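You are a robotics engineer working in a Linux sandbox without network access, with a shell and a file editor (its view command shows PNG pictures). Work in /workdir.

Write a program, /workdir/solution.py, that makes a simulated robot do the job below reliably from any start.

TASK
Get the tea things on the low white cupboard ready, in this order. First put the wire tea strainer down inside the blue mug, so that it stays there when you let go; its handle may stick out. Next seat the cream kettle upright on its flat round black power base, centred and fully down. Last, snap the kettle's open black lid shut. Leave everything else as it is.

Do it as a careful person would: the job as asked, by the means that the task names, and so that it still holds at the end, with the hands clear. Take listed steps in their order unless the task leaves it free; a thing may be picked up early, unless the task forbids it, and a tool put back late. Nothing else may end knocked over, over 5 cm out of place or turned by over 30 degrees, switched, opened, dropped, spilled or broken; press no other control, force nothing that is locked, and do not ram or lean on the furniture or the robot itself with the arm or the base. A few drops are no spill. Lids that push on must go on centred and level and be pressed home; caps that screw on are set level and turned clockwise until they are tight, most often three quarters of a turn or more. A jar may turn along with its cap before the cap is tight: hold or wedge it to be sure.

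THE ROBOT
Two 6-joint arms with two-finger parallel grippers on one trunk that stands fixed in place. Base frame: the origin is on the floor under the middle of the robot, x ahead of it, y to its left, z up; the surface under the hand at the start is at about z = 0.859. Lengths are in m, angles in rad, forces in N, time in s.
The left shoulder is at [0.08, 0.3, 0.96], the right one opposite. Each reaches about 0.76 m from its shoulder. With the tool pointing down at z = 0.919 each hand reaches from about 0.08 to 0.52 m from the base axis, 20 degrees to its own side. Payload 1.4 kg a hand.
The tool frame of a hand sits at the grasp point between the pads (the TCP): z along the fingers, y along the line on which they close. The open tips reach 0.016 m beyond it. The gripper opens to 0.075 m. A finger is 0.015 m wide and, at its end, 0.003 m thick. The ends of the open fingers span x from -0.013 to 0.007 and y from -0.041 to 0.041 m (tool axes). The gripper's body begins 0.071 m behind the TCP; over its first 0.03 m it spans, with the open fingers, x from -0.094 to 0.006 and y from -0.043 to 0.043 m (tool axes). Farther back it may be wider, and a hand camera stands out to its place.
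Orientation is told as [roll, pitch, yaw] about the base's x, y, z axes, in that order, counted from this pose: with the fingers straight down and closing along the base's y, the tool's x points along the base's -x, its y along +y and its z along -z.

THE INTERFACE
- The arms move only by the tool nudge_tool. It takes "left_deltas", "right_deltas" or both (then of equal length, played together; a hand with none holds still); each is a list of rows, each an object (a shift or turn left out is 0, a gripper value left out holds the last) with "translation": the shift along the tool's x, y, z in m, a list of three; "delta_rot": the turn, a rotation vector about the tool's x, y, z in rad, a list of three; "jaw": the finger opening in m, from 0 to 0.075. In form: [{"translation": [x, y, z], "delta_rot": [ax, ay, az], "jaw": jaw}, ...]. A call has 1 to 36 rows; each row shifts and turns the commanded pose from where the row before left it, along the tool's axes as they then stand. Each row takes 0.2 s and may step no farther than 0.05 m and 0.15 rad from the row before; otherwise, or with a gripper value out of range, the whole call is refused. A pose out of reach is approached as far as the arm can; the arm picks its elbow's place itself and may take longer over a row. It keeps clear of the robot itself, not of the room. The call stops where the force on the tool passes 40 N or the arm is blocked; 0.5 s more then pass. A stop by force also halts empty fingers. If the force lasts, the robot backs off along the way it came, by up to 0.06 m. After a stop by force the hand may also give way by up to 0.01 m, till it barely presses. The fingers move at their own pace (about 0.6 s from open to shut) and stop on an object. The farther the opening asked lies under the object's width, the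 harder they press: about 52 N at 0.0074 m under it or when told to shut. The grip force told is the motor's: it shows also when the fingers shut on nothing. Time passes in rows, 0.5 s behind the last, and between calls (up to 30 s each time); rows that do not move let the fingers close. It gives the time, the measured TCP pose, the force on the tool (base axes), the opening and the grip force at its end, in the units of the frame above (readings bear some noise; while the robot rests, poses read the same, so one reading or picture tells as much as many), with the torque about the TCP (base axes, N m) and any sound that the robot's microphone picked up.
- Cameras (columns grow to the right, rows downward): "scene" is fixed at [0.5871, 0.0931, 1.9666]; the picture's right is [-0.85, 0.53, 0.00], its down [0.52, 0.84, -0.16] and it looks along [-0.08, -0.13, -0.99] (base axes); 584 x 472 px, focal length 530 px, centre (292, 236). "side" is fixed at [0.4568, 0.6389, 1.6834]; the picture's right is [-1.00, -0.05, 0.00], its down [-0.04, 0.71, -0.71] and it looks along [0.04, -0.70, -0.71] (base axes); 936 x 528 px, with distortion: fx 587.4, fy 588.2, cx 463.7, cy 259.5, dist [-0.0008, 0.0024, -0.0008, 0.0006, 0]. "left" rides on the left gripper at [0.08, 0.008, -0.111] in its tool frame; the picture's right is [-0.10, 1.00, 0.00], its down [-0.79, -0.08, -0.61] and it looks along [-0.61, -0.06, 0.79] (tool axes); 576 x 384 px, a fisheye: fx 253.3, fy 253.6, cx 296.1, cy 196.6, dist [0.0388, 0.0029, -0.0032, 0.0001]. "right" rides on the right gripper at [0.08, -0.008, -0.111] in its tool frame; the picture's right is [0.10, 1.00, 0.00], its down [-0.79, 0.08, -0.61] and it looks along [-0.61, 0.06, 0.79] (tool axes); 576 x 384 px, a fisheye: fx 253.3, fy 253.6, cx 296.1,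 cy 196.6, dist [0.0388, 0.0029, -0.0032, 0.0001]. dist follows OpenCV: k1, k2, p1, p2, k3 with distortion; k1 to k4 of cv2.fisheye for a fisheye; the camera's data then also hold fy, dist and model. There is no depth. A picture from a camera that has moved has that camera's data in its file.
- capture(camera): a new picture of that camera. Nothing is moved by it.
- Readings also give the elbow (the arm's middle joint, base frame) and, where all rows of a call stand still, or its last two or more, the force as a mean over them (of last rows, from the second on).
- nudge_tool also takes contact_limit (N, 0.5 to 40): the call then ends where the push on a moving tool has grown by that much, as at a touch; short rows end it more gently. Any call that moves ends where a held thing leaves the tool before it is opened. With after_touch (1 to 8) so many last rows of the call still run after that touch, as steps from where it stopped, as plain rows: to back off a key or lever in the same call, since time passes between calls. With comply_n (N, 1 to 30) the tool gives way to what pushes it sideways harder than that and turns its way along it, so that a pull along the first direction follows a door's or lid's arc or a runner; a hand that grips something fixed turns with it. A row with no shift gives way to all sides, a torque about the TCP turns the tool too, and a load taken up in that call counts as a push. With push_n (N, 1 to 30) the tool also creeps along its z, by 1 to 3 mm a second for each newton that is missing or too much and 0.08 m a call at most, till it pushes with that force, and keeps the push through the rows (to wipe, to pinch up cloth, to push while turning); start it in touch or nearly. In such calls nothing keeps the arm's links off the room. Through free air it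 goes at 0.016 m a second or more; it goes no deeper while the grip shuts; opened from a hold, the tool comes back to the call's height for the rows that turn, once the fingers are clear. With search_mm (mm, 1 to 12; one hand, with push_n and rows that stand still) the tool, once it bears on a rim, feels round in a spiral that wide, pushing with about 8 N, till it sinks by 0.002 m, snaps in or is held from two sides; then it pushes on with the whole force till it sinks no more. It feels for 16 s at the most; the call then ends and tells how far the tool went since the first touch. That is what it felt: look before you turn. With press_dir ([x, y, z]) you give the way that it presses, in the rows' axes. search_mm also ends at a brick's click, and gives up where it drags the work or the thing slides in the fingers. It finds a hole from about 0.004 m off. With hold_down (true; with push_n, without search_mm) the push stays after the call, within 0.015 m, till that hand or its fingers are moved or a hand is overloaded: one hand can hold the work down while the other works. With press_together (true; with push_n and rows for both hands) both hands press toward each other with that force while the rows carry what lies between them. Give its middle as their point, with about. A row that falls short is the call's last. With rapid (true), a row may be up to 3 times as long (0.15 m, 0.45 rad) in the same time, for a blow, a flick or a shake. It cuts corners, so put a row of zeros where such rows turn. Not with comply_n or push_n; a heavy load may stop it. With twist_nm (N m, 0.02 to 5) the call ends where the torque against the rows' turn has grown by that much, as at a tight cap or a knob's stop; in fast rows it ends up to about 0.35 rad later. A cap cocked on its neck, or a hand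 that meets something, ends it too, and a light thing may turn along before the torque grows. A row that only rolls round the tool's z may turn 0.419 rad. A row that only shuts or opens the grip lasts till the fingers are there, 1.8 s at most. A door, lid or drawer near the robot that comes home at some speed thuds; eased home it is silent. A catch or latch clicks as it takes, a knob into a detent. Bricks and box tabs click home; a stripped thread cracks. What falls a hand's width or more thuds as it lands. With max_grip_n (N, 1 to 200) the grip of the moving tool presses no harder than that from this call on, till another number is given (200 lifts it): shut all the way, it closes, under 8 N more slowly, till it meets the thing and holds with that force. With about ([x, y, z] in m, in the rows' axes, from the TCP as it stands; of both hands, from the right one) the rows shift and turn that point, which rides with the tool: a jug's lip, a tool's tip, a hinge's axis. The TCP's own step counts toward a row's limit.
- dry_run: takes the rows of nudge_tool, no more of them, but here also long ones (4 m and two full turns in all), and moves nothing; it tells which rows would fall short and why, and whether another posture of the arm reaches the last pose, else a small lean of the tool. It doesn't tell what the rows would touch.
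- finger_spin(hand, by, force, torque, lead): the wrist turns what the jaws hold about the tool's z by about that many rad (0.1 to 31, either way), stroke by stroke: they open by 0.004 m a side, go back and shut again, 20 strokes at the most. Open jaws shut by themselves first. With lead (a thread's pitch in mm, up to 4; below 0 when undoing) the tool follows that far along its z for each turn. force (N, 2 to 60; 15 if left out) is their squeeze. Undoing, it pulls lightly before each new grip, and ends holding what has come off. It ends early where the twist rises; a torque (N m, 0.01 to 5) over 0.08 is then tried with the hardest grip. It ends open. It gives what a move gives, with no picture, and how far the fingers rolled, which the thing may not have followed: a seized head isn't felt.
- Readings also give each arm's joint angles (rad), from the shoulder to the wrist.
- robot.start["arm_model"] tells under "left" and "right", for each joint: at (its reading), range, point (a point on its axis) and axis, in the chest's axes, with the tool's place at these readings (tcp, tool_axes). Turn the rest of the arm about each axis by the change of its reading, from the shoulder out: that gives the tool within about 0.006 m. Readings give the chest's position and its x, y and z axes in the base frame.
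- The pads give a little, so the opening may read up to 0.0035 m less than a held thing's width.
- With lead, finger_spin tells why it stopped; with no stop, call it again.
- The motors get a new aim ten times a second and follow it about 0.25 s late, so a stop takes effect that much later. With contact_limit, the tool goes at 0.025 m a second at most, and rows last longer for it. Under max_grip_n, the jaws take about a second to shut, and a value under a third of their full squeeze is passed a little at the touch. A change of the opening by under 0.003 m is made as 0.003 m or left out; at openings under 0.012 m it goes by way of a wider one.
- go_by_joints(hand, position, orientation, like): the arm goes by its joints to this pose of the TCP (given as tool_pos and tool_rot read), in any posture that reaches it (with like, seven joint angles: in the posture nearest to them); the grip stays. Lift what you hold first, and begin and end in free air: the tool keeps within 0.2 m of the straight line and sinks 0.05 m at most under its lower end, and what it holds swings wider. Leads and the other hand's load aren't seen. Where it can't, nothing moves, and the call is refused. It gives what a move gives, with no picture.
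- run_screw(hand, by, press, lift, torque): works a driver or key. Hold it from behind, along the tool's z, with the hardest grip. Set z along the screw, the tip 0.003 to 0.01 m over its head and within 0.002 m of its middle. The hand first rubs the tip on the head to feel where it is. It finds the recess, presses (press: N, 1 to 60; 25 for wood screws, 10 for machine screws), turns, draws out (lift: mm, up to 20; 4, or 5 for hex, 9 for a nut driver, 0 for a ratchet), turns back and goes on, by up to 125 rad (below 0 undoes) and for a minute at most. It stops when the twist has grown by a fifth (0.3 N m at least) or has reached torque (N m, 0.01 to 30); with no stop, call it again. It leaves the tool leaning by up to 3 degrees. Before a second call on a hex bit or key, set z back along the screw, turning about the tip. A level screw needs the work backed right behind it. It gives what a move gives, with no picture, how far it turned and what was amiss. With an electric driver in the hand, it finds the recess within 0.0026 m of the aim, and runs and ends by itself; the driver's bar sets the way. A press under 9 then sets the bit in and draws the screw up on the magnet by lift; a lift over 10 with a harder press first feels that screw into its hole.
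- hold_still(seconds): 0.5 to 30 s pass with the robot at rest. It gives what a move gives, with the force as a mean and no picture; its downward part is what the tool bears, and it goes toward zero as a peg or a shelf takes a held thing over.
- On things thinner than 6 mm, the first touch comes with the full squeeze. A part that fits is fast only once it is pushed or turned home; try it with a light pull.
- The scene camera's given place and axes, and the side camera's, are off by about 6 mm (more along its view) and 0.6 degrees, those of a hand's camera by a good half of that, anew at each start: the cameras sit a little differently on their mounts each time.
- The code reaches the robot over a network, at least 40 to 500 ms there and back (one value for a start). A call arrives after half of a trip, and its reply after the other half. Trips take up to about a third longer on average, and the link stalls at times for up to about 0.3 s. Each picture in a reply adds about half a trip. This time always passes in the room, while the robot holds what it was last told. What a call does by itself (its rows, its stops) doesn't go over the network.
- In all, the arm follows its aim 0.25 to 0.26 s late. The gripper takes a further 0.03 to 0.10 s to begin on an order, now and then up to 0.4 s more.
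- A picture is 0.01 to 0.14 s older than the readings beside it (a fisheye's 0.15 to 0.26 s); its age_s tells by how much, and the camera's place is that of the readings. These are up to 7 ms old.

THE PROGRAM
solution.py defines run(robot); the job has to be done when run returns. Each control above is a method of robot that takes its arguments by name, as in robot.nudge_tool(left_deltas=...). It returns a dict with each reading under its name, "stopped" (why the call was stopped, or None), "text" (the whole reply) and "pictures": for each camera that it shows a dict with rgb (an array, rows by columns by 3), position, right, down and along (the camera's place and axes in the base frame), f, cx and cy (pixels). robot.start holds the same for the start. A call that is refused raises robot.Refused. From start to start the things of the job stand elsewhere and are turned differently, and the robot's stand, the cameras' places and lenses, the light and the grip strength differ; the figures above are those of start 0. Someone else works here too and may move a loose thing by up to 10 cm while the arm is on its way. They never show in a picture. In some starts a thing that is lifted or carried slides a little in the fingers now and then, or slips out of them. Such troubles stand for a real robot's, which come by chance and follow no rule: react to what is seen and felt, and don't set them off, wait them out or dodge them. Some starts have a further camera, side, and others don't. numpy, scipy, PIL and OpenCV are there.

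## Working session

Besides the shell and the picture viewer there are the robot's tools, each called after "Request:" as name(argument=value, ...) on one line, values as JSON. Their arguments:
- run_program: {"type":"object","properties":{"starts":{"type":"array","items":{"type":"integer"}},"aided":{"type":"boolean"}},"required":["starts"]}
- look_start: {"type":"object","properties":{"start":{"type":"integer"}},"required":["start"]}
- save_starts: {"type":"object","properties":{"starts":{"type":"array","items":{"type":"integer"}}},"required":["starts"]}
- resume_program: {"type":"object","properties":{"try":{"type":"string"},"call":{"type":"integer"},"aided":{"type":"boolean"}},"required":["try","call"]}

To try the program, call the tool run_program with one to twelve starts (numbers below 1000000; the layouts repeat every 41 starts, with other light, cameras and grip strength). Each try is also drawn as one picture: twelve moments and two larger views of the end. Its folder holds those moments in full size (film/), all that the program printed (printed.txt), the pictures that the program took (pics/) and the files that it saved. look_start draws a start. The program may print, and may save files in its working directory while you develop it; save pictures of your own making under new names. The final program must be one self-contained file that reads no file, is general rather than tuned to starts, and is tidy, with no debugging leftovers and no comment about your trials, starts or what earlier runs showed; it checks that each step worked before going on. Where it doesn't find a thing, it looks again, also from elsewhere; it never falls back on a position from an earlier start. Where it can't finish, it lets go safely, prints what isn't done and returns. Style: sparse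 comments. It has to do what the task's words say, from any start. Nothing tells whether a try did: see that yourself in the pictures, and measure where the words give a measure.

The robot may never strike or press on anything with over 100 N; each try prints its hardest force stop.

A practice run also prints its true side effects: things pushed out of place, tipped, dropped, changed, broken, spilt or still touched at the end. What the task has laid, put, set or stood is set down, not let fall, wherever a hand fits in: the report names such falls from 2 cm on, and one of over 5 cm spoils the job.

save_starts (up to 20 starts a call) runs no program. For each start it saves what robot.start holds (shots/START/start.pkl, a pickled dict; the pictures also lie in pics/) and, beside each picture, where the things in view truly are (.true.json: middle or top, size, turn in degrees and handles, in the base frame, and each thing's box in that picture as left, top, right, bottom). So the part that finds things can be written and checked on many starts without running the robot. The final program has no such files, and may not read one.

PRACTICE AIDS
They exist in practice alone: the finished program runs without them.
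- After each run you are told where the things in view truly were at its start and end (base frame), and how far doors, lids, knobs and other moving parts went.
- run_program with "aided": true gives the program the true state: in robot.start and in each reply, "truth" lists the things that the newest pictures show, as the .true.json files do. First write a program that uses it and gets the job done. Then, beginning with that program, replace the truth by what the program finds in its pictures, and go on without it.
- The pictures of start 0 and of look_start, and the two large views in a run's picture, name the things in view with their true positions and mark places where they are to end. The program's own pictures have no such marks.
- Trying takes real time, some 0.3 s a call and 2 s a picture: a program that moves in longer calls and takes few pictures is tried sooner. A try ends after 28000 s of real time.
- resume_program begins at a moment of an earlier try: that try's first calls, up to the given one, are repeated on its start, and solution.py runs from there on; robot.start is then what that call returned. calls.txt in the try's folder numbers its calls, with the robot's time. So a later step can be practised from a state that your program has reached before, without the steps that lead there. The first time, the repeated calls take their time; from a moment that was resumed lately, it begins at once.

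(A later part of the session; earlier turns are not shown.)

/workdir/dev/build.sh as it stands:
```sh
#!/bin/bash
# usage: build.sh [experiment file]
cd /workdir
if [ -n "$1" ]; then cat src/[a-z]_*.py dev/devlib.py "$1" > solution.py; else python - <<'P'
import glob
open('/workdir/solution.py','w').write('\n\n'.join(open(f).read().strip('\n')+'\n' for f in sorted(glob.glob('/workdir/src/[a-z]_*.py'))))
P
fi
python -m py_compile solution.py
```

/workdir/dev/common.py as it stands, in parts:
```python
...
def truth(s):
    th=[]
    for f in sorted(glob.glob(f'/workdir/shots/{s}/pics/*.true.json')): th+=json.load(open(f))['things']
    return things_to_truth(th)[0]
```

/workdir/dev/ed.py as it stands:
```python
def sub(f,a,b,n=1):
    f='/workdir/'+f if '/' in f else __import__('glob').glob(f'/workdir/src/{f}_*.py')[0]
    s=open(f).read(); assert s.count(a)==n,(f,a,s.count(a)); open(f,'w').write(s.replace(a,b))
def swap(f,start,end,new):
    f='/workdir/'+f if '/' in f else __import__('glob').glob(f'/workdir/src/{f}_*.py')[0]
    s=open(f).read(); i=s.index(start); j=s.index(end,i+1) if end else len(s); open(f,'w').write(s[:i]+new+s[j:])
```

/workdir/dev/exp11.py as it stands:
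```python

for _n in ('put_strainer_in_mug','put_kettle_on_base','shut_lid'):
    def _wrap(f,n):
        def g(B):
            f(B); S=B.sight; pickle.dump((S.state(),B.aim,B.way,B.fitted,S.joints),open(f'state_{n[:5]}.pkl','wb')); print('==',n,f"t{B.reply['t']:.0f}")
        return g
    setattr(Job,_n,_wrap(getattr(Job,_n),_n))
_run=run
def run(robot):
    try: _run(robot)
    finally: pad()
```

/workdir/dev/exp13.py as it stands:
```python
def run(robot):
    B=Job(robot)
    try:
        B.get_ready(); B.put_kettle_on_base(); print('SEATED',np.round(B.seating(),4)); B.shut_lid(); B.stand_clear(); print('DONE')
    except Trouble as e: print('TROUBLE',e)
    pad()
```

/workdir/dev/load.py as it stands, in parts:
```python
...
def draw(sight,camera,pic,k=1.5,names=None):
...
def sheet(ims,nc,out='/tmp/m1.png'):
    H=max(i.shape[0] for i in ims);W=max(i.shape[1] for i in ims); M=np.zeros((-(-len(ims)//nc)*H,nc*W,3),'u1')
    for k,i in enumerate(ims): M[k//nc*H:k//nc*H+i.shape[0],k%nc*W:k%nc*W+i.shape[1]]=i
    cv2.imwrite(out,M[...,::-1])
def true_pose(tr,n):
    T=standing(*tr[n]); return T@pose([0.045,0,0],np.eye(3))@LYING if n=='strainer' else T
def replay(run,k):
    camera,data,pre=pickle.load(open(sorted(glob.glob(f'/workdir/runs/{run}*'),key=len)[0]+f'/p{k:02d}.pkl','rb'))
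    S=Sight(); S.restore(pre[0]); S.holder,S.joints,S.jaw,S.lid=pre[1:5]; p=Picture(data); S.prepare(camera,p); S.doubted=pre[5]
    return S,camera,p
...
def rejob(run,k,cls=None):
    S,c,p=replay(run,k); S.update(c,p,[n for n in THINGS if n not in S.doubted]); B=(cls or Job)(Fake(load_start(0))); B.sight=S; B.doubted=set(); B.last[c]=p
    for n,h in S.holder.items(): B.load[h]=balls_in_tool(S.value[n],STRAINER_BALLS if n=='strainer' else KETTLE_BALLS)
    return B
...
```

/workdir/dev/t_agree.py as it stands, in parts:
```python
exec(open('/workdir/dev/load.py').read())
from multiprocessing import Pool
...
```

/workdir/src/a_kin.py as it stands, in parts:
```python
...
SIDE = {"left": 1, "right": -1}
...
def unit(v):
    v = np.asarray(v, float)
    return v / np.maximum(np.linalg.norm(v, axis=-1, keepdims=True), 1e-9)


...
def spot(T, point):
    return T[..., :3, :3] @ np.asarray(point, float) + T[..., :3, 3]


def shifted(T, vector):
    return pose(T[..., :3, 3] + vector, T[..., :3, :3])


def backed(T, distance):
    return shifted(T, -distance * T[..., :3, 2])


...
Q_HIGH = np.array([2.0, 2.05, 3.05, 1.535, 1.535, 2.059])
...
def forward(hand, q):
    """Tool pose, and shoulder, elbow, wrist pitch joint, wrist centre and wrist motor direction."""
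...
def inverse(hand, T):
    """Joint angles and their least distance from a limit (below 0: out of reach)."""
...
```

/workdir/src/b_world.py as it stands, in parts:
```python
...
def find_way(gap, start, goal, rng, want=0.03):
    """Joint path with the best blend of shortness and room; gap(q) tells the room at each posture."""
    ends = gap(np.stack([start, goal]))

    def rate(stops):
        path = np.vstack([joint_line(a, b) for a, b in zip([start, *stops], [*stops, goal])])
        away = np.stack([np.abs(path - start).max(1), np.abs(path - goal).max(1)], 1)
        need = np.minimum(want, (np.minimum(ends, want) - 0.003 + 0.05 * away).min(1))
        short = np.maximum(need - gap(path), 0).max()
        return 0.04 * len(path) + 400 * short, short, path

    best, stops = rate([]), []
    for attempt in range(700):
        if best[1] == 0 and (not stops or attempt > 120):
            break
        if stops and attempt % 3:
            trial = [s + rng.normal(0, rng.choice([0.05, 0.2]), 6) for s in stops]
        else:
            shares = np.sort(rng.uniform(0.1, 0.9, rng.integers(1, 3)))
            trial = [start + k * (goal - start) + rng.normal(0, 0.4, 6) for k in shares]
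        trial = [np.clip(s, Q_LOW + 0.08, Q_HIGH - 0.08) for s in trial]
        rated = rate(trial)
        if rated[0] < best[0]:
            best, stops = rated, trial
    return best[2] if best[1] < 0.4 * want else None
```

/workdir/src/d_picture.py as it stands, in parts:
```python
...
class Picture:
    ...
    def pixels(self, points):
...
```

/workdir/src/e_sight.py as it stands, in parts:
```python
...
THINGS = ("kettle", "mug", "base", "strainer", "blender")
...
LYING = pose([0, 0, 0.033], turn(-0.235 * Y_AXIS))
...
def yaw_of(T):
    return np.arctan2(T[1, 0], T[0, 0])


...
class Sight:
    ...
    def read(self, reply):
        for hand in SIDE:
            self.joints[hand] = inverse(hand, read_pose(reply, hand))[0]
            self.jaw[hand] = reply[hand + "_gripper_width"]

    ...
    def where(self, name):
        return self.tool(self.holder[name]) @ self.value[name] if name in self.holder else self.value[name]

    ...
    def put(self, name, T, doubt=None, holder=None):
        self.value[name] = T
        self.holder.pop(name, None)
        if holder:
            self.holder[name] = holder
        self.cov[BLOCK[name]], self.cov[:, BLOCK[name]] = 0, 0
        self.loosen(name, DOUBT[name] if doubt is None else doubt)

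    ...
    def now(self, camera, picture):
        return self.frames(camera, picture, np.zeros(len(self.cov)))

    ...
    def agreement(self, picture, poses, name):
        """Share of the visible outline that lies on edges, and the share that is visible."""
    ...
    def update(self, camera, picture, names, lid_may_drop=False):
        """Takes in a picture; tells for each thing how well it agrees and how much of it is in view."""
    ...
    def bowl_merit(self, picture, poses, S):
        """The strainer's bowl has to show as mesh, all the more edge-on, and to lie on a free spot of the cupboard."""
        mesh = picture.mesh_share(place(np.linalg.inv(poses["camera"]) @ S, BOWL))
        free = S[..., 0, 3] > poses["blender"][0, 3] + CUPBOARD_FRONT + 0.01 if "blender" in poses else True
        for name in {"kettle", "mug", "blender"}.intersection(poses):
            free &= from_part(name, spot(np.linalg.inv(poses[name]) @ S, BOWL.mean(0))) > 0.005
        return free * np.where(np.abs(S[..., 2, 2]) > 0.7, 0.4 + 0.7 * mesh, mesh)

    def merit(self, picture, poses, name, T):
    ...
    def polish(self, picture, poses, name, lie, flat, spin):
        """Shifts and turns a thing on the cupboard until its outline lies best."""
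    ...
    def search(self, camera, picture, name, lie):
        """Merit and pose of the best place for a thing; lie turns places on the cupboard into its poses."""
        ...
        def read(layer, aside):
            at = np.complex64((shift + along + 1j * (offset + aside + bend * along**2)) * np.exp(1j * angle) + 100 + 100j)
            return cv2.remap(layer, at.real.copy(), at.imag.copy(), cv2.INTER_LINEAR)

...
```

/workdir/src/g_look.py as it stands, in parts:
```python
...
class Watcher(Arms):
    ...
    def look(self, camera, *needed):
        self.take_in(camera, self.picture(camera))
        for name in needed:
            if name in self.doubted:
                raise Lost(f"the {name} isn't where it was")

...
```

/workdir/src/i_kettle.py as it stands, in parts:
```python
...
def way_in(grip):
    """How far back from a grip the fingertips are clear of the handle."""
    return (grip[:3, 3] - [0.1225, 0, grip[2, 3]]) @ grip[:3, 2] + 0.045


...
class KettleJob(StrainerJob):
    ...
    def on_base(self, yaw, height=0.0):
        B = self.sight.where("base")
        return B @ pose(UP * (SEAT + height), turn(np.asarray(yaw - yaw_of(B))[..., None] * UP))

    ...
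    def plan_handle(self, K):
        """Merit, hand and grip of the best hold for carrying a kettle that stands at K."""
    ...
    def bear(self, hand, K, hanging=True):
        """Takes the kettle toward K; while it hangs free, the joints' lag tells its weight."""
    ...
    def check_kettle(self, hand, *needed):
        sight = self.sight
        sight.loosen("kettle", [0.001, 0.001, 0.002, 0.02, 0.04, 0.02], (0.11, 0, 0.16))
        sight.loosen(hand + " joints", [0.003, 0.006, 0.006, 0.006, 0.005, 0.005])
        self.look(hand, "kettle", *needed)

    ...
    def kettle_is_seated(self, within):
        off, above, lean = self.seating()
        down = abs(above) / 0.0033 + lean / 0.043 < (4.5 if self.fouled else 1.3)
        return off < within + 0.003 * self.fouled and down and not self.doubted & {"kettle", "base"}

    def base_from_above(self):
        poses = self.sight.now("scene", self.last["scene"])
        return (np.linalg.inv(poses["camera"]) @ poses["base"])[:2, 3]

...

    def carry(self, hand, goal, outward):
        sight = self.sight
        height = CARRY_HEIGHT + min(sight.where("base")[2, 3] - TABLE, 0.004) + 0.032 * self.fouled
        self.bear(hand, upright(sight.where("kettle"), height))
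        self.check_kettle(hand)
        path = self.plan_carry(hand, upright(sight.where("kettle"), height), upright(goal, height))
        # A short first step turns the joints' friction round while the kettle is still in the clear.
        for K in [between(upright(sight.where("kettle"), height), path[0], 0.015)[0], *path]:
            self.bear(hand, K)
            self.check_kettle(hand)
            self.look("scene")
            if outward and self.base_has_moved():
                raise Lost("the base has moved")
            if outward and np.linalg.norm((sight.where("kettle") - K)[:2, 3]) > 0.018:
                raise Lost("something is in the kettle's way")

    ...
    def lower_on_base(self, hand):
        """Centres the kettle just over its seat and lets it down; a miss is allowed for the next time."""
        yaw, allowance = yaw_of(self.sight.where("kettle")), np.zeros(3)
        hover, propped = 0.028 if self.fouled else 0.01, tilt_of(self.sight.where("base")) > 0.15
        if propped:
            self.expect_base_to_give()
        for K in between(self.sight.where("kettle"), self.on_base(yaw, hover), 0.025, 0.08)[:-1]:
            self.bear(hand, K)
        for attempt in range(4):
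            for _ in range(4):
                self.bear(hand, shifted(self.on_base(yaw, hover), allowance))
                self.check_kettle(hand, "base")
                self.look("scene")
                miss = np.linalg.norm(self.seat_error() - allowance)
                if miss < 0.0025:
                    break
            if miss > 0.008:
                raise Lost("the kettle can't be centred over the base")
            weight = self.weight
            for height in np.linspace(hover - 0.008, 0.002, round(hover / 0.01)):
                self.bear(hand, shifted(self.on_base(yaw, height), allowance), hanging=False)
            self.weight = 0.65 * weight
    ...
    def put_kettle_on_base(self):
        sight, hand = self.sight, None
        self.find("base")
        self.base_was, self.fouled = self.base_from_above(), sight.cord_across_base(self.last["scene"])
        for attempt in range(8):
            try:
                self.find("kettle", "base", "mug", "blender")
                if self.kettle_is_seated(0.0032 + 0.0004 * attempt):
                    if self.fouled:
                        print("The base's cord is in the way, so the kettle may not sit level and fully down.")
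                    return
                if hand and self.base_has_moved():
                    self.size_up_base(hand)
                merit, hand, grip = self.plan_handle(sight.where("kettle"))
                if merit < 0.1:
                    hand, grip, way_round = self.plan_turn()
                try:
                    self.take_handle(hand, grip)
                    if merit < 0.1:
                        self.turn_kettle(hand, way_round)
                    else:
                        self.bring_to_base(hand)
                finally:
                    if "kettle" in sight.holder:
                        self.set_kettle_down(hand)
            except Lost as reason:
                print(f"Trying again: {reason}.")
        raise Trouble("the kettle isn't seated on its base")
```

Request:
run_program(starts=[24,30])

```text
start 24: the program ran to its end; ended at 295 s after 178 calls; force stops 0; side effects: none; picture: runs/041_start24/film.png
truly, at the start (base frame, m): tea strainer middle [0.431, -0.247, 0.884], turned -85.0 degrees; mug top [0.587, -0.232, 0.867], turned 86.0 degrees; kettle middle [0.471, -0.067, 0.958], turned 162.0 degrees; kettle base top [0.653, -0.004, 0.881], turned 127.0 degrees; kettle lid middle [0.45, -0.061, 1.116], turned to 81.8 degrees (shut 0.0, open 82.0); blender speed dial middle [0.477, -0.39, 0.945], turned to 0.0 degrees (shut 0.0, open 120.0); right cupboard door middle [0.367, -0.344, 0.67], turned to 0.0 degrees (shut 0.0, open 108.0); kettle switch middle [0.479, 0.032, 0.882], turned to 0.0 degrees (shut 0.0, open 14.0); blender middle [0.57, -0.39, 0.935], turned -90.0 degrees; left cupboard door middle [0.367, 0.104, 0.67], turned to 0.0 degrees (shut 0.0, open 108.0); mug middle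 [0.588, -0.214, 0.907], turned 86.0 degrees; blender drive middle [0.57, -0.39, 1.006], turned to 0.0 degrees (shut 0.0, open 180.0); blender jug middle [0.57, -0.415, 1.113], turned -90.0 degrees; kettle base middle [0.653, -0.005, 0.876], turned 127.0 degrees; blender lid middle [0.57, -0.39, 1.222], turned -90.0 degrees
truly, at the end (base frame, m): tea strainer middle [0.431, -0.247, 0.884], turned -85.0 degrees; mug top [0.587, -0.232, 0.867], turned 86.0 degrees; kettle middle [0.669, 0.026, 0.977], turned 161.0 degrees; kettle base top [0.698, 0.006, 0.882], turned 161.0 degrees; kettle lid middle [0.692, 0.022, 1.079], turned to -0.0 degrees (shut 0.0, open 82.0); blender speed dial middle [0.477, -0.39, 0.945], turned to 0.0 degrees (shut 0.0, open 120.0); blender jug middle [0.57, -0.415, 1.113], turned -90.0 degrees; blender lid middle [0.57, -0.39, 1.222], turned -90.0 degrees; blender drive middle [0.57, -0.39, 1.006], turned to 0.0 degrees (shut 0.0, open 180.0); blender middle [0.57, -0.39, 0.935], turned -90.0 degrees; mug middle [0.588, -0.214, 0.907], turned 86.0 degrees
truly, parts that move: kettle lid turns from 0 (shut) to 82 (open) degrees: 81.8 at the start, -0 to 82 on the way, -0 at the end; blender speed dial turns from 0 (shut) to 120 (open) degrees: 0 at the start, 0 to 0 on the way, 0 at the end; right cupboard door turns from 0 (shut) to 108 (open) degrees: 0 at the start, 0 to 0 on the way, 0 at the end; kettle switch turns from 0 (shut) to 14 (open) degrees: 0 at the start, 0 to 0 on the way, 0 at the end; left cupboard door turns from 0 (shut) to 108 (open) degrees: 0 at the start, 0 to 0 on the way, 0 at the end; blender drive turns from 0 (shut) to 180 (open) degrees: 0 at the start, 0 to 0 on the way, 0 at the end
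                                                                                                                                                                                                                                                                                                                                                                                                                                                                                                                                                                                                                                                                                                                                                                                                                                                                                                                                                                                                                                                                                                                                                                                                                                                                                                                                                                                                                                                                                                                                                                                                                                                                                                                                                                                                                                                                                                                                                                                                                                                                                                                                                                                                                                                                                                                                                                                                                                                                                                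                                                                                                  .

start 30: the program ran to its end; ended at 174 s after 114 calls; force stops 0; side effects: kettle base was pushed out of place; picture: runs/041_start30/film.png
truly, at the start (base frame, m): tea strainer middle [0.458, -0.153, 0.884], turned 94.0 degrees; mug top [0.637, -0.141, 0.867], turned 70.0 degrees; kettle middle [0.524, 0.046, 0.958], turned -171.0 degrees; kettle base top [0.707, 0.12, 0.881], turned 119.0 degrees; kettle lid middle [0.503, 0.042, 1.116], turned to 81.8 degrees (shut 0.0, open 82.0); blender speed dial middle [0.527, -0.29, 0.945], turned to 0.0 degrees (shut 0.0, open 120.0); kettle switch middle [0.485, 0.137, 0.882], turned to 0.0 degrees (shut 0.0, open 14.0); right cupboard door middle [0.417, -0.244, 0.67], turned to 0.0 degrees (shut 0.0, open 108.0); blender middle [0.62, -0.29, 0.935], turned -90.0 degrees; left cupboard door middle [0.417, 0.204, 0.67], turned to 0.0 degrees (shut 0.0, open 108.0); mug middle [0.643, -0.124, 0.907], turned 70.0 degrees; blender jug middle [0.62, -0.315, 1.113], turned -90.0 degrees; kettle base middle [0.707, 0.12, 0.876], turned 119.0 degrees; blender lid middle [0.62, -0.29, 1.222], turned -90.0 degrees; blender cord middle [0.812, -0.19, 0.889]; kettle base cord middle [0.779, 0.091, 0.892]
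truly, at the end (base frame, m): tea strainer middle [0.458, -0.153, 0.884], turned 94.0 degrees; mug top [0.637, -0.141, 0.867], turned 70.0 degrees; kettle middle [0.725, 0.134, 0.981], turned 167.0 degrees; kettle base top [0.753, 0.111, 0.886], turned 156.0 degrees; kettle lid middle [0.704, 0.158, 1.138], turned to 81.9 degrees (shut 0.0, open 82.0); kettle switch middle [0.723, 0.224, 0.894], turned to -0.0 degrees (shut 0.0, open 14.0); kettle base middle [0.753, 0.11, 0.881], turned 156.0 degrees; kettle base cord middle [0.793, 0.075, 0.892]; kettle base plug middle [0.878, 0.11, 1.02], turned -90.0 degrees; blender speed dial middle [0.527, -0.29, 0.945], turned to 0.0 degrees (shut 0.0, open 120.0); mug middle [0.643, -0.124, 0.907], turned 70.0 degrees; blender jug middle [0.62, -0.315, 1.113], turned -90.0 degrees; blender lid middle [0.62, -0.29, 1.222], turned -90.0 degrees; blender middle [0.62, -0.29, 0.935], turned -90.0 degrees; blender plug middle [0.878, -0.15, 1.02], turned -90.0 degrees; left cupboard door middle [0.417, 0.204, 0.67], turned to 0.0 degrees (shut 0.0, open 108.0)
truly, parts that move: kettle lid turns from 0 (shut) to 82 (open) degrees: 81.8 at the start, 81.7 to 82 on the way, 81.9 at the end; blender speed dial turns from 0 (shut) to 120 (open) degrees: 0 at the start, 0 to 0 on the way, 0 at the end; kettle switch turns from 0 (shut) to 14 (open) degrees: 0 at the start, 0 to 0 on the way, -0 at the end; right cupboard door turns from 0 (shut) to 108 (open) degrees: 0 at the start, 0 to 0 on the way, 0 at the end; left cupboard door turns from 0 (shut) to 108 (open) degrees: 0 at the start, 0 to 0 on the way, 0 at the end
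                                                                                                                                                                                                                                                                                                                                                                                                                                                                                                                                                                                                                                                                                                                                                                                                                                                                                                                                                                                                                                                                                                                                                                                                                                                                                                                                                                                                                                                                                                                                                                                                                                                                                                                                                                                                                                                                                                                                                                                                                                                                                                                                                                                                                                                                                                                                                                                                                                                                                                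                                                                                                  .
```

```bash
cd /workdir; for s in 24 30; do grep -v '^ *\.*$' runs/041_start$s/printed.txt | cut -c1-110 | sed -n '/size_up/,$p' | grep -v -E ' carry|lift_k| l lower'; done
```

```text
11 t71 l size_up_base 
12 t83 s size_up_base 
13 t90 l take_handle 
14 t98 l take_handle ba75/6
15 t107 l take_handle ba75/5
16 t107 s bring_to_base ke77/7 j19.8 in[ 62  -1 136] z2 W0.0
35 t168 s lower_on_base ke89/4 j19.8 in[ 62  -2 137] z61 W10.4 seat 2.1 35.4 1.0
37 t176 s lower_on_base ke86/5 j19.8 in[ 62  -2 137] z29 W6.8 seat 1.6 3.2 0.5
38 t189 l set_kettle_dow ba98/3 seat 9.6 -5.7 8.3
39 t189 s set_kettle_dow ba94/5 seat 4.9 -8.8 8.2
40 t194 l take_handle ba97/3 seat 5.0 -9.2 8.7
41 t201 l take_handle ba96/2 seat 5.5 -9.1 9.0
42 t210 l take_handle ba86/2 seat 7.2 -6.5 9.7
43 t210 s bring_to_base ke80/5 ba90/5 j19.2 in[ 80  -1 124] z26 W0.0 seat 4.9 -6.3 9.3
46 t222 s lower_on_base ke73/4 j19.2 in[ 81   0 123] z39 W9.5 seat 7.7 14.5 1.5
48 t227 s lower_on_base ke81/4 j19.2 in[ 81  -1 123] z41 W9.7 seat 1.9 16.7 1.1
50 t236 s lower_on_base ke81/4 j19.2 in[ 80  -1 123] z29 W6.3 seat 4.9 5.0 0.9
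51 t249 l set_kettle_dow ba94/1 seat 4.4 -4.5 4.7
52 t249 s set_kettle_dow ba100/4 seat 1.3 -4.1 7.3
The base's cord is in the way, so the kettle may not sit level and fully down.
SEATED [ 0.001 -0.004  0.127]
53 t255 l tip_lid  seat 1.1 -4.3 7.4
54 t264 l tip_lid  seat 1.3 -4.2 7.3
55 t271 l press_lid  seat 1.6 -4.2 7.3
  !! heard: click
   latch at 17 reach 0.072
56 t289 l press_lid  seat 1.7 -4.2 7.3
DONE
13 t67 l size_up_base 
14 t76 s size_up_base 
  !! left hand out of reach, approached as far as the arm can: row 13 (row 13: the arm can't take that pose fr
Trying again: the left hand was stopped: out of reach.
15 t89 l take_handle 
16 t93 l take_handle 
17 t101 l take_handle 
18 t101 s bring_to_base ke57/7 j19.8 in[ 74   2 128] z2 W0.0
37 t152 s lower_on_base ke84/6 j19.8 in[ 82   2 124] z39 W10.6 seat 4.4 13.8 1.5
39 t155 s lower_on_base ke91/6 j19.8 in[ 83   2 124] z45 W10.5 seat 0.4 19.1 0.5
41 t162 s lower_on_base ke89/6 j19.8 in[ 83   2 124] z28 W6.8 seat 2.5 2.0 1.0
42 t173 l set_kettle_dow ba100/2 seat 7.3 -7.2 8.3
43 t173 s set_kettle_dow ba97/5 seat 3.6 -8.0 9.2
TROUBLE the kettle's handle is out of reach
```

View /workdir/runs/041_start30/film.png

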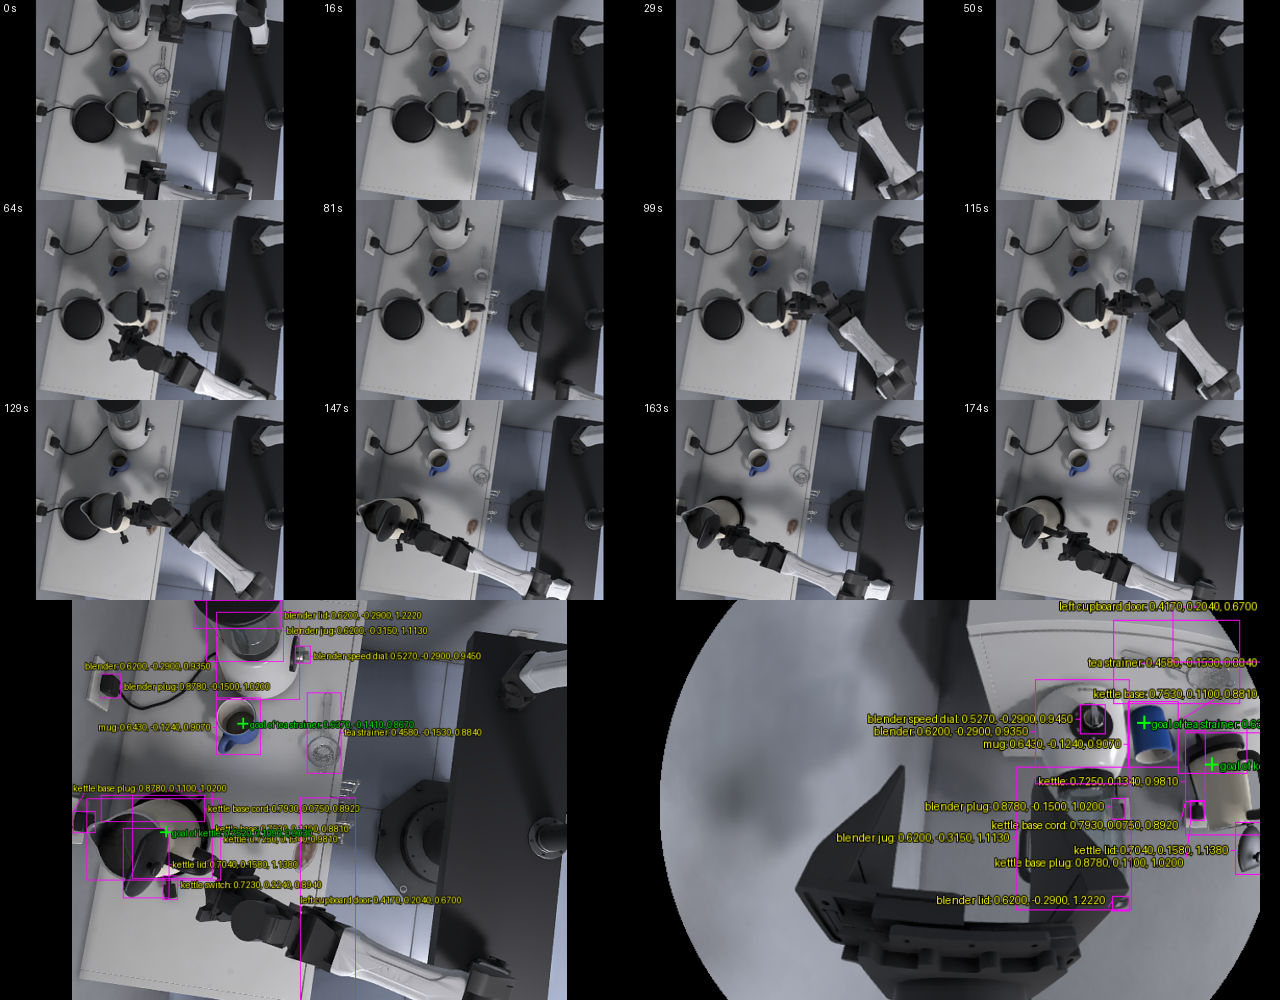

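```bash
cd /workdir; export OMP_NUM_THREADS=1; grep -h "out of reach" runs/041_start30/calls.txt runs/041_start30/printed.txt | cut -c1-400 | head -3; python - <<'P'
import sys; sys.path.insert(0,'dev')
from ed import *
sub('i','''        down = abs(above) / 0.0033 + lean / 0.043 < (4.5 if self.fouled else 1.3)
''','''        down = abs(above) < 0.013 if self.fouled else abs(above) / 0.0033 + lean / 0.043 < 1.3
''')
sub('i','''            self.check_kettle(hand, "base")
            self.look("scene")
            if attempt == 3 or propped''','''            if propped:
                self.draw_base_back(hand, yaw)
            self.check_kettle(hand, "base")
            self.look("scene")
            if attempt == 3 or propped''')
sub('i','''    def carry(self''','''    def draw_base_back(self, hand, yaw):
        """With the kettle in its dish, the base is drawn a little toward where it first stood."""
        B = self.sight.where("base")
        self.sight.value["base"] = shifted(B, 0.015 * unit((self.base_home - B)[:3, 3] * [1, 1, 0]))
        self.bear(hand, self.on_base(yaw), hanging=False)
        self.base_was = self.base_from_above()

    def carry(self''')
sub('i','''        self.base_was, self.fouled =''','''        self.base_home = sight.where("base")
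        self.base_was, self.fouled =''')
P
dev/build.sh dev/exp13.py
```

```text
  !! left hand out of reach, approached as far as the arm can: row 13 (row 13: the arm can't take that pose from th
Trying again: the left hand was stopped: out of reach.
TROUBLE the kettle's handle is out of reach
```

Request:
run_program(starts=[65,71])

```text
start 65: the program ran to its end; ended at 186 s after 131 calls; force stops 0; side effects: none; picture: runs/042_start65/film.png
truly, at the start (base frame, m): tea strainer middle [0.431, -0.247, 0.884], turned -85.0 degrees; mug top [0.587, -0.232, 0.867], turned 86.0 degrees; kettle middle [0.471, -0.067, 0.958], turned 162.0 degrees; kettle base top [0.653, -0.004, 0.881], turned 127.0 degrees; kettle lid middle [0.45, -0.061, 1.116], turned to 81.8 degrees (shut 0.0, open 82.0); blender speed dial middle [0.477, -0.39, 0.945], turned to 0.0 degrees (shut 0.0, open 120.0); right cupboard door middle [0.367, -0.344, 0.67], turned to 0.0 degrees (shut 0.0, open 108.0); kettle switch middle [0.479, 0.032, 0.882], turned to 0.0 degrees (shut 0.0, open 14.0); blender middle [0.57, -0.39, 0.935], turned -90.0 degrees; left cupboard door middle [0.367, 0.104, 0.67], turned to 0.0 degrees (shut 0.0, open 108.0); mug middle [0.588, -0.214, 0.907], turned 86.0 degrees; blender drive middle [0.57, -0.39, 1.006], turned to 0.0 degrees (shut 0.0, open 180.0); blender jug middle [0.57, -0.415, 1.113], turned -90.0 degrees; kettle base middle [0.653, -0.005, 0.876], turned 127.0 degrees; blender lid middle [0.57, -0.39, 1.222], turned -90.0 degrees
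truly, at the end (base frame, m): tea strainer middle [0.431, -0.247, 0.884], turned -85.0 degrees; mug top [0.587, -0.232, 0.867], turned 86.0 degrees; kettle middle [0.66, 0.033, 0.98], turned 160.0 degrees; kettle base top [0.692, 0.007, 0.885], turned 157.0 degrees; kettle lid middle [0.685, 0.034, 1.081], turned to -0.0 degrees (shut 0.0, open 82.0); blender speed dial middle [0.477, -0.39, 0.945], turned to 0.0 degrees (shut 0.0, open 120.0); blender jug middle [0.57, -0.415, 1.113], turned -90.0 degrees; blender lid middle [0.57, -0.39, 1.222], turned -90.0 degrees; blender drive middle [0.57, -0.39, 1.006], turned to 0.0 degrees (shut 0.0, open 180.0); blender middle [0.57, -0.39, 0.935], turned -90.0 degrees; mug middle [0.588, -0.214, 0.907], turned 86.0 degrees
truly, parts that move: kettle lid turns from 0 (shut) to 82 (open) degrees: 81.8 at the start, -0 to 82 on the way, -0 at the end; blender speed dial turns from 0 (shut) to 120 (open) degrees: 0 at the start, 0 to 0 on the way, 0 at the end; right cupboard door turns from 0 (shut) to 108 (open) degrees: 0 at the start, 0 to 0 on the way, 0 at the end; kettle switch turns from 0 (shut) to 14 (open) degrees: 0 at the start, 0 to 0 on the way, 0 at the end; left cupboard door turns from 0 (shut) to 108 (open) degrees: 0 at the start, 0 to 0 on the way, 0 at the end; blender drive turns from 0 (shut) to 180 (open) degrees: 0 at the start, 0 to 0 on the way, 0 at the end
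                                                                                                                                                                                                                                                                                                                                                                                                                                                                                                                                                                                                                                                                                                                                                                                                                                                                                                                                                                                                                                                                                                                                                                                                                                                                                                                                                                                                                                                                                                                                                                                                                                                                                                                                                                                                                                                                                                                                                                                                                                                                                                                                                                                                                                                                                                                                                                                                                                                                                                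                                                                                                  .

start 71: the program ran to its end; ended at 297 s after 180 calls; force stops 0; side effects: kettle base was pushed out of place; picture: runs/042_start71/film.png
truly, at the start (base frame, m): tea strainer middle [0.458, -0.153, 0.884], turned 94.0 degrees; mug top [0.637, -0.141, 0.867], turned 70.0 degrees; kettle middle [0.524, 0.046, 0.958], turned -171.0 degrees; kettle base top [0.707, 0.12, 0.881], turned 119.0 degrees; kettle lid middle [0.503, 0.042, 1.116], turned to 81.8 degrees (shut 0.0, open 82.0); blender speed dial middle [0.527, -0.29, 0.945], turned to 0.0 degrees (shut 0.0, open 120.0); kettle switch middle [0.485, 0.137, 0.882], turned to 0.0 degrees (shut 0.0, open 14.0); right cupboard door middle [0.417, -0.244, 0.67], turned to 0.0 degrees (shut 0.0, open 108.0); blender middle [0.62, -0.29, 0.935], turned -90.0 degrees; left cupboard door middle [0.417, 0.204, 0.67], turned to 0.0 degrees (shut 0.0, open 108.0); mug middle [0.643, -0.124, 0.907], turned 70.0 degrees; blender jug middle [0.62, -0.315, 1.113], turned -90.0 degrees; kettle base middle [0.707, 0.12, 0.876], turned 119.0 degrees; blender lid middle [0.62, -0.29, 1.222], turned -90.0 degrees; blender cord middle [0.812, -0.19, 0.889]; kettle base cord middle [0.779, 0.091, 0.892]
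truly, at the end (base frame, m): tea strainer middle [0.458, -0.153, 0.884], turned 94.0 degrees; mug top [0.637, -0.141, 0.867], turned 70.0 degrees; kettle middle [0.719, 0.13, 0.977], turned 168.0 degrees; kettle base top [0.752, 0.114, 0.881], turned 159.0 degrees; kettle lid middle [0.744, 0.13, 1.079], turned to -0.0 degrees (shut 0.0, open 82.0); blender speed dial middle [0.527, -0.29, 0.945], turned to 0.0 degrees (shut 0.0, open 120.0); blender jug middle [0.62, -0.315, 1.113], turned -90.0 degrees; blender lid middle [0.62, -0.29, 1.222], turned -90.0 degrees; blender middle [0.62, -0.29, 0.935], turned -90.0 degrees
truly, parts that move: kettle lid turns from 0 (shut) to 82 (open) degrees: 81.8 at the start, -0 to 82 on the way, -0 at the end; blender speed dial turns from 0 (shut) to 120 (open) degrees: 0 at the start, 0 to 0 on the way, 0 at the end; kettle switch turns from 0 (shut) to 14 (open) degrees: 0 at the start, 0 to 0 on the way, 0 at the end; right cupboard door turns from 0 (shut) to 108 (open) degrees: 0 at the start, 0 to 0 on the way, 0 at the end; left cupboard door turns from 0 (shut) to 108 (open) degrees: 0 at the start, 0 to 0 on the way, 0 at the end
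                                                                                                                                                                                                                                                                                                                                                                                                                                                                                                                                                                                                                                                                                                                                                                                                                                                                                                                                                                                                                                                                                                                                                                                                                                                                                                                                                                                                                                                                                                                                                                                                                                                                                                                                                                                                                                                                                                                                                                                                                                                                                                                                                                                                                                                                                                                                                                                                                                                                                                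                                                                                                  .
```

```bash
cd /workdir; export OMP_NUM_THREADS=1; python - <<'P'
import sys; sys.path.insert(0,'dev')
from ed import *
sub('i','''            if propped:
                self.draw_base_back(hand, yaw)
''','')
swap('i','    def draw_base_back','    def carry(self','')
sub('i','''        self.base_home = sight.where("base")
''','')
sub('dev/devlib.py',"[:110])","[:110 if 'out of reach' not in r.get('text','') else 400],*([self.reply[h+'_joint angles'] for h in SIDE] if 'out of reach' in r.get('text','') else []))")
P
sed -n 30,42p runs/041_start30/calls.txt | cut -c1-200; grep -l "out of reach" runs/0[234]*/printed.txt; grep -v '^ *\.*$' runs/042_start71/printed.txt | cut -c1-110 | sed -n '/size_up/,$p' | grep -v -E ' carry|lift_k| l lower| take_h'
```

```text
30 63.6 s nudge_tool
31 65.5 s nudge_tool
32 66.7 s hold_still
33 66.9 s capture
34 76.0 s nudge_tool
35 76.2 s capture
36 81.3 s nudge_tool
37 82.2 s go_by_joints
38 87.7 s nudge_tool
39 88.9 s hold_still
40 89.2 s capture
41 91.7 s nudge_tool
42 92.9 s hold_still
runs/024_start24/printed.txt
runs/024_start30/printed.txt
runs/027_start4/printed.txt
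runs/031_start17/printed.txt
runs/033_start32/printed.txt
runs/040_start30/printed.txt
runs/041_start30/printed.txt
13 t74 l size_up_base 
14 t83 s size_up_base 
18 t106 s bring_to_base ke61/7 j19.4 in[ 72   1 130] z0 W0.0
37 t164 s lower_on_base ke87/6 j19.4 in[100   1 110] z55 W10.6 seat 1.1 28.3 0.2
39 t174 s lower_on_base ke85/6 j19.4 in[100   1 109] z26 W6.9 seat 5.2 -0.1 1.0
40 t187 l set_kettle_dow ba100/1 seat 3.0 -3.5 0.7
41 t187 s set_kettle_dow ba97/5 seat 7.3 -5.2 4.5
45 t208 s bring_to_base ke81/6 ba93/5 j18.7 in[ 71  -2 128] z24 W0.0 seat 7.6 -6.8 9.2
50 t229 s lower_on_base ke82/5 j18.7 in[ 90   1 113] z46 W10.9 seat 2.0 22.0 0.8
52 t239 s lower_on_base ke85/6 j18.7 in[ 91   1 113] z28 W7.1 seat 8.1 4.9 1.1
53 t252 l set_kettle_dow ba96/1 seat 5.1 -3.5 2.2
54 t252 s set_kettle_dow ba63/5 seat 3.4 -1.1 4.7
The base's cord is in the way, so the kettle may not sit level and fully down.
SEATED [ 0.003 -0.001  0.082]
55 t259 l tip_lid  seat 3.5 -1.6 4.6
56 t268 l tip_lid  seat 3.3 -1.6 4.6
57 t273 l press_lid ke50/1 seat 3.1 -1.6 4.6
  !! heard: click
   latch at 14 reach 0.083
58 t291 l press_lid  seat 3.0 -1.7 4.6
DONE
```

```bash
cd /workdir; export OMP_NUM_THREADS=1; grep -h "out of reach" runs/027_start4/printed.txt runs/024_start24/printed.txt runs/024_start30/printed.txt runs/033_start32/printed.txt | cut -c1-260 | head -8; cat > /tmp/a.py <<'P'
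exec(open('/workdir/dev/load.py').read())
B=rejob('041_start30',14); S=B.sight
for h in SIDE: B.aim[h]=forward(h,S.joints[h])[0]
m,h,g=B.plan_handle(S.where('kettle')); print(m,h,S.joints[h].round(2),S.value[h+' joints'].round(3))
T=backed(S.where('kettle')@g,way_in(g)+0.035); print(inverse(h,T))
T=backed(S.where('kettle')@g,way_in(g)); print(inverse(h,T))
S2,c,p=replay('041_start30',15); print(S2.joints[h])
P
python /tmp/a.py
```

```text
TROUBLE the kettle's handle is out of reach
TROUBLE the kettle's handle is out of reach
TROUBLE the kettle's handle is out of reach
Trying again: the strainer is out of reach.
Trying again: the strainer is out of reach.
Trying again: the strainer is out of reach.
Trying again: the strainer is out of reach.
Trying again: the strainer is out of reach.
0.821669807996742 left [ 0.52 -0.3   1.59  1.24 -0.14  0.17] [-0.005 -0.018  0.028 -0.064  0.008  0.002]
(array([-0.9925,  0.1476,  1.6897,  0.6484,  0.947 , -0.8093]), np.float64(0.5879857241328754))
(array([-0.9156,  0.1871,  1.7225,  0.4982,  0.8977, -0.7115]), np.float64(0.637282388940129))
[-0.9556  0.1678  1.6522  0.7188  0.8999 -0.8122]
```

```bash
cd /workdir; export OMP_NUM_THREADS=1; python - <<'P'
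import sys; sys.path.insert(0,'dev')
from ed import *
sub('b','Q_LOW + 0.08, Q_HIGH - 0.08','Q_LOW + 0.15, Q_HIGH - 0.15')
P
grep -l "3 t.* get_ready.*DOUBT" runs/0[234]*/printed.txt | tr '\n' ' '; cat > /tmp/a.py <<'P'
exec(open('/workdir/dev/load.py').read())
ims=[]
for run,s in (('040_start24',24),('035_start31',31)):
    S,c,p=replay(run,3); S.update(c,p,[n for n in THINGS if n not in S.doubted]); poses=S.now(c,p)
    for k in range(3):
        m,T=S.search(c,p,'strainer',lambda T:T@LYING); print(run,round(m,2),T[:3,3].round(3),round(yaw_of(T),2))
    T=true_pose(truth(s),'strainer'); print('true',T[:3,3].round(3),round(yaw_of(T),2))
    flat=T@np.linalg.inv(LYING); T=S.polish(p,poses,'strainer',lambda T:T@LYING,flat,0.09)
    print(' polished',T[:3,3].round(3),round(S.merit(p,poses,'strainer',T),2),S.agreement(p,{**poses,'strainer':T},'strainer'),S.bowl_merit(p,poses,T))
    S.put('strainer',T); im=draw(S,c,p,3,['strainer']); raw=draw(S,c,p,3,['x']); uv=(3*p.pixels(spot(np.linalg.inv(poses['camera'])@T,[-.04,0,0]))).astype(int)
    ims+=[a[uv[1]-200:uv[1]+200,uv[0]-150:uv[0]+150] for a in (raw,im)]
sheet(ims,4)
P
python /tmp/a.py
```

```text
runs/035_start31/printed.txt runs/037_start24/printed.txt runs/038_start24/printed.txt runs/040_start24/printed.txt runs/041_start24/printed.txt 040_start24 0.96 [ 0.444 -0.292  0.893] -1.49
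040_start24 0.97 [ 0.443 -0.291  0.893] -1.49
040_start24 0.97 [ 0.444 -0.291  0.893] -1.48
true [ 0.435 -0.292  0.893] -1.48
 polished [ 0.444 -0.291  0.893] 0.94 (0.8886302168776349, np.float64(1.0)) 1.0474999999999999
035_start31 0.77 [ 0.504 -0.234  0.893] -1.57
035_start31 0.77 [ 0.502 -0.235  0.893] -1.58
035_start31 0.77 [ 0.504 -0.234  0.893] -1.57
true [ 0.49  -0.225  0.893] -1.57
 polished [ 0.502 -0.233  0.893] 0.81 (0.7045334730569909, np.float64(1.0)) 1.1
```

View /tmp/m1.png

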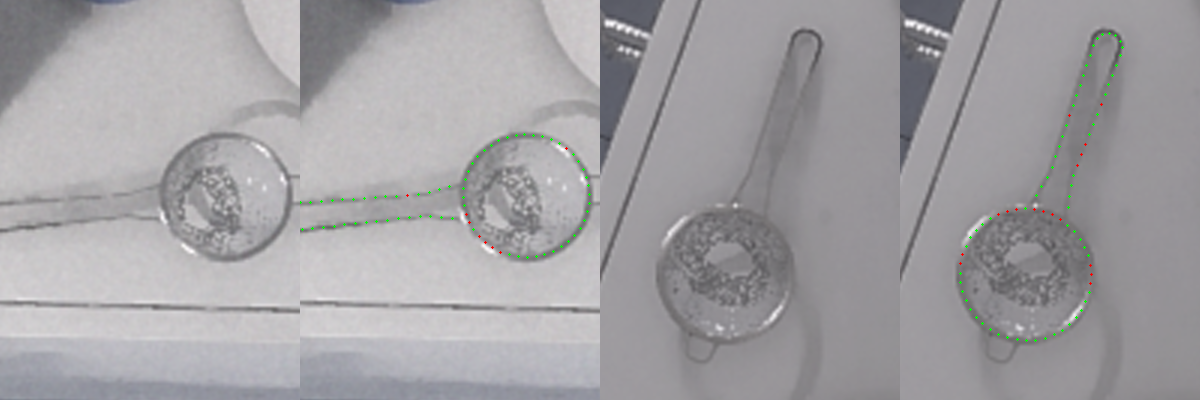

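```bash
cd /workdir; dev/build.sh dev/exp11.py; cp -r src keep/src_043
```

```text
(no output)
```

Request:
run_program(starts=[15,17,18,33,34,35,36,37,39])

```text
start 15: the program ran to its end; ended at 240 s after 179 calls; force stops 0; side effects: none; picture: runs/043_start15/film.png
truly, at the start (base frame, m): tea strainer middle [0.44, -0.18, 0.884], turned -90.0 degrees; mug top [0.593, -0.181, 0.867], turned -161.0 degrees; kettle middle [0.519, 0.015, 0.958], turned -4.0 degrees; kettle base top [0.624, 0.295, 0.877], turned -75.0 degrees; kettle lid middle [0.541, 0.014, 1.116], turned to 81.9 degrees (shut 0.0, open 82.0); blender speed dial middle [0.477, -0.34, 0.945], turned to 0.0 degrees (shut 0.0, open 120.0); right cupboard door middle [0.367, -0.294, 0.67], turned to 0.0 degrees (shut 0.0, open 108.0); kettle base middle [0.624, 0.295, 0.871], turned -75.0 degrees; left cupboard door middle [0.367, 0.154, 0.67], turned to 0.0 degrees (shut 0.0, open 108.0); blender middle [0.57, -0.34, 0.935], turned -90.0 degrees; blender drive middle [0.57, -0.34, 1.006], turned to 0.0 degrees (shut 0.0, open 180.0); mug middle [0.576, -0.187, 0.907], turned -161.0 degrees; kettle switch middle [0.537, -0.083, 0.882], turned to -0.0 degrees (shut 0.0, open 14.0); blender jug middle [0.57, -0.365, 1.113], turned -90.0 degrees; kettle base cord middle [0.78, 0.178, 0.903]; blender lid middle [0.57, -0.34, 1.222], turned -90.0 degrees
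truly, at the end (base frame, m): tea strainer middle [0.611, -0.187, 0.951], turned 154.0 degrees; mug top [0.595, -0.18, 0.867], turned -161.0 degrees; kettle middle [0.593, 0.298, 0.974], turned 178.0 degrees; kettle base top [0.624, 0.295, 0.877], turned -75.0 degrees; kettle lid middle [0.621, 0.296, 1.075], turned to -0.0 degrees (shut 0.0, open 82.0); blender speed dial middle [0.477, -0.34, 0.945], turned to 0.0 degrees (shut 0.0, open 120.0); blender jug middle [0.57, -0.365, 1.113], turned -90.0 degrees; blender lid middle [0.57, -0.34, 1.222], turned -90.0 degrees; blender drive middle [0.57, -0.34, 1.006], turned to 0.0 degrees (shut 0.0, open 180.0); kettle switch middle [0.571, 0.395, 0.898], turned to 0.0 degrees (shut 0.0, open 14.0); blender middle [0.57, -0.34, 0.935], turned -90.0 degrees; kettle base middle [0.624, 0.295, 0.871], turned -75.0 degrees; mug middle [0.578, -0.186, 0.907], turned -161.0 degrees
truly, parts that move: kettle lid turns from 0 (shut) to 82 (open) degrees: 81.9 at the start, -0 to 82 on the way, -0 at the end; blender speed dial turns from 0 (shut) to 120 (open) degrees: 0 at the start, 0 to 0 on the way, 0 at the end; right cupboard door turns from 0 (shut) to 108 (open) degrees: 0 at the start, 0 to 0 on the way, 0 at the end; left cupboard door turns from 0 (shut) to 108 (open) degrees: 0 at the start, 0 to 0 on the way, 0 at the end; blender drive turns from 0 (shut) to 180 (open) degrees: 0 at the start, 0 to 0 on the way, 0 at the end; kettle switch turns from 0 (shut) to 14 (open) degrees: -0 at the start, -0 to -0 on the way, 0 at the end
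                                                                                                                                                                                                                                                                                                                                                                                                                                                                                                                                                                                                                                                                                                                                                                                                                                                                                                                                                                                                                                                                                                                                                                                                                                                                                                                                                                                                                                                                                                                                                                                                                                                                                                                                                                                                                                                                                                                                                                                                                                                                                                                                                                                                                                                                                                                                                                                                                                                                                                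                                                                                                  .

start 17: the program ran to its end; ended at 210 s after 151 calls; force stops 0; side effects: none; picture: runs/043_start17/film.png
truly, at the start (base frame, m): tea strainer middle [0.421, -0.186, 0.884], turned 80.0 degrees; mug top [0.606, -0.144, 0.867], turned -123.0 degrees; kettle middle [0.519, 0.02, 0.958], turned -180.0 degrees; kettle base top [0.615, 0.273, 0.877], turned -127.0 degrees; kettle lid middle [0.497, 0.019, 1.116], turned to 81.9 degrees (shut 0.0, open 82.0); blender speed dial middle [0.477, -0.34, 0.945], turned to 0.0 degrees (shut 0.0, open 120.0); kettle switch middle [0.495, 0.117, 0.882], turned to -0.0 degrees (shut 0.0, open 14.0); kettle base middle [0.615, 0.273, 0.871], turned -127.0 degrees; right cupboard door middle [0.367, -0.294, 0.67], turned to 0.0 degrees (shut 0.0, open 108.0); left cupboard door middle [0.367, 0.154, 0.67], turned to 0.0 degrees (shut 0.0, open 108.0); blender middle [0.57, -0.34, 0.935], turned -90.0 degrees; mug middle [0.596, -0.159, 0.907], turned -123.0 degrees; blender jug middle [0.57, -0.365, 1.113], turned -90.0 degrees; kettle base cord middle [0.767, 0.106, 0.889]; blender lid middle [0.57, -0.34, 1.222], turned -90.0 degrees
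truly, at the end (base frame, m): tea strainer middle [0.625, -0.136, 0.952], turned -164.0 degrees; mug top [0.609, -0.141, 0.867], turned -128.0 degrees; kettle middle [0.583, 0.273, 0.974], turned 178.0 degrees; kettle base top [0.615, 0.273, 0.877], turned -127.0 degrees; kettle lid middle [0.61, 0.271, 1.075], turned to -0.0 degrees (shut 0.0, open 82.0); blender speed dial middle [0.477, -0.34, 0.945], turned to 0.0 degrees (shut 0.0, open 120.0); blender jug middle [0.57, -0.365, 1.113], turned -90.0 degrees; blender lid middle [0.57, -0.34, 1.222], turned -90.0 degrees; blender middle [0.57, -0.34, 0.935], turned -90.0 degrees; kettle switch middle [0.562, 0.37, 0.898], turned to 0.0 degrees (shut 0.0, open 14.0); kettle base middle [0.615, 0.273, 0.871], turned -127.0 degrees
truly, parts that move: kettle lid turns from 0 (shut) to 82 (open) degrees: 81.9 at the start, -0 to 82 on the way, -0 at the end; blender speed dial turns from 0 (shut) to 120 (open) degrees: 0 at the start, 0 to 0 on the way, 0 at the end; kettle switch turns from 0 (shut) to 14 (open) degrees: -0 at the start, -0 to -0 on the way, 0 at the end; right cupboard door turns from 0 (shut) to 108 (open) degrees: 0 at the start, 0 to 0 on the way, 0 at the end; left cupboard door turns from 0 (shut) to 108 (open) degrees: 0 at the start, 0 to 0 on the way, 0 at the end
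                                                                                                                                                                                                                                                                                                                                                                                                                                                                                                                                                                                                                                                                                                                                                                                                                                                                                                                                                                                                                                                                                                                                                                                                                                                                                                                                                                                                                                                                                                                                                                                                                                                                                                                                                                                                                                                                                                                                                                                                                                                                                                                                                                                                                                                                                                                                                                                                                                                                                                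                                                                                                  .

start 18: the program ran to its end; ended at 332 s after 193 calls; force stops 0; side effects: none; picture: runs/043_start18/film.png
truly, at the start (base frame, m): tea strainer middle [0.44, -0.18, 0.884], turned -90.0 degrees; mug top [0.579, -0.184, 0.867], turned 48.0 degrees; kettle middle [0.527, 0.043, 0.958], turned 11.0 degrees; kettle base top [0.672, 0.129, 0.877], turned -83.0 degrees; kettle lid middle [0.548, 0.048, 1.116], turned to 81.9 degrees (shut 0.0, open 82.0); blender speed dial middle [0.477, -0.34, 0.945], turned to 0.0 degrees (shut 0.0, open 120.0); right cupboard door middle [0.367, -0.294, 0.67], turned to 0.0 degrees (shut 0.0, open 108.0); left cupboard door middle [0.367, 0.154, 0.67], turned to 0.0 degrees (shut 0.0, open 108.0); blender middle [0.57, -0.34, 0.935], turned -90.0 degrees; mug middle [0.591, -0.171, 0.907], turned 48.0 degrees; kettle base middle [0.672, 0.129, 0.871], turned -83.0 degrees; blender jug middle [0.57, -0.365, 1.113], turned -90.0 degrees; kettle switch middle [0.569, -0.047, 0.882], turned to -0.0 degrees (shut 0.0, open 14.0); blender lid middle [0.57, -0.34, 1.222], turned -90.0 degrees
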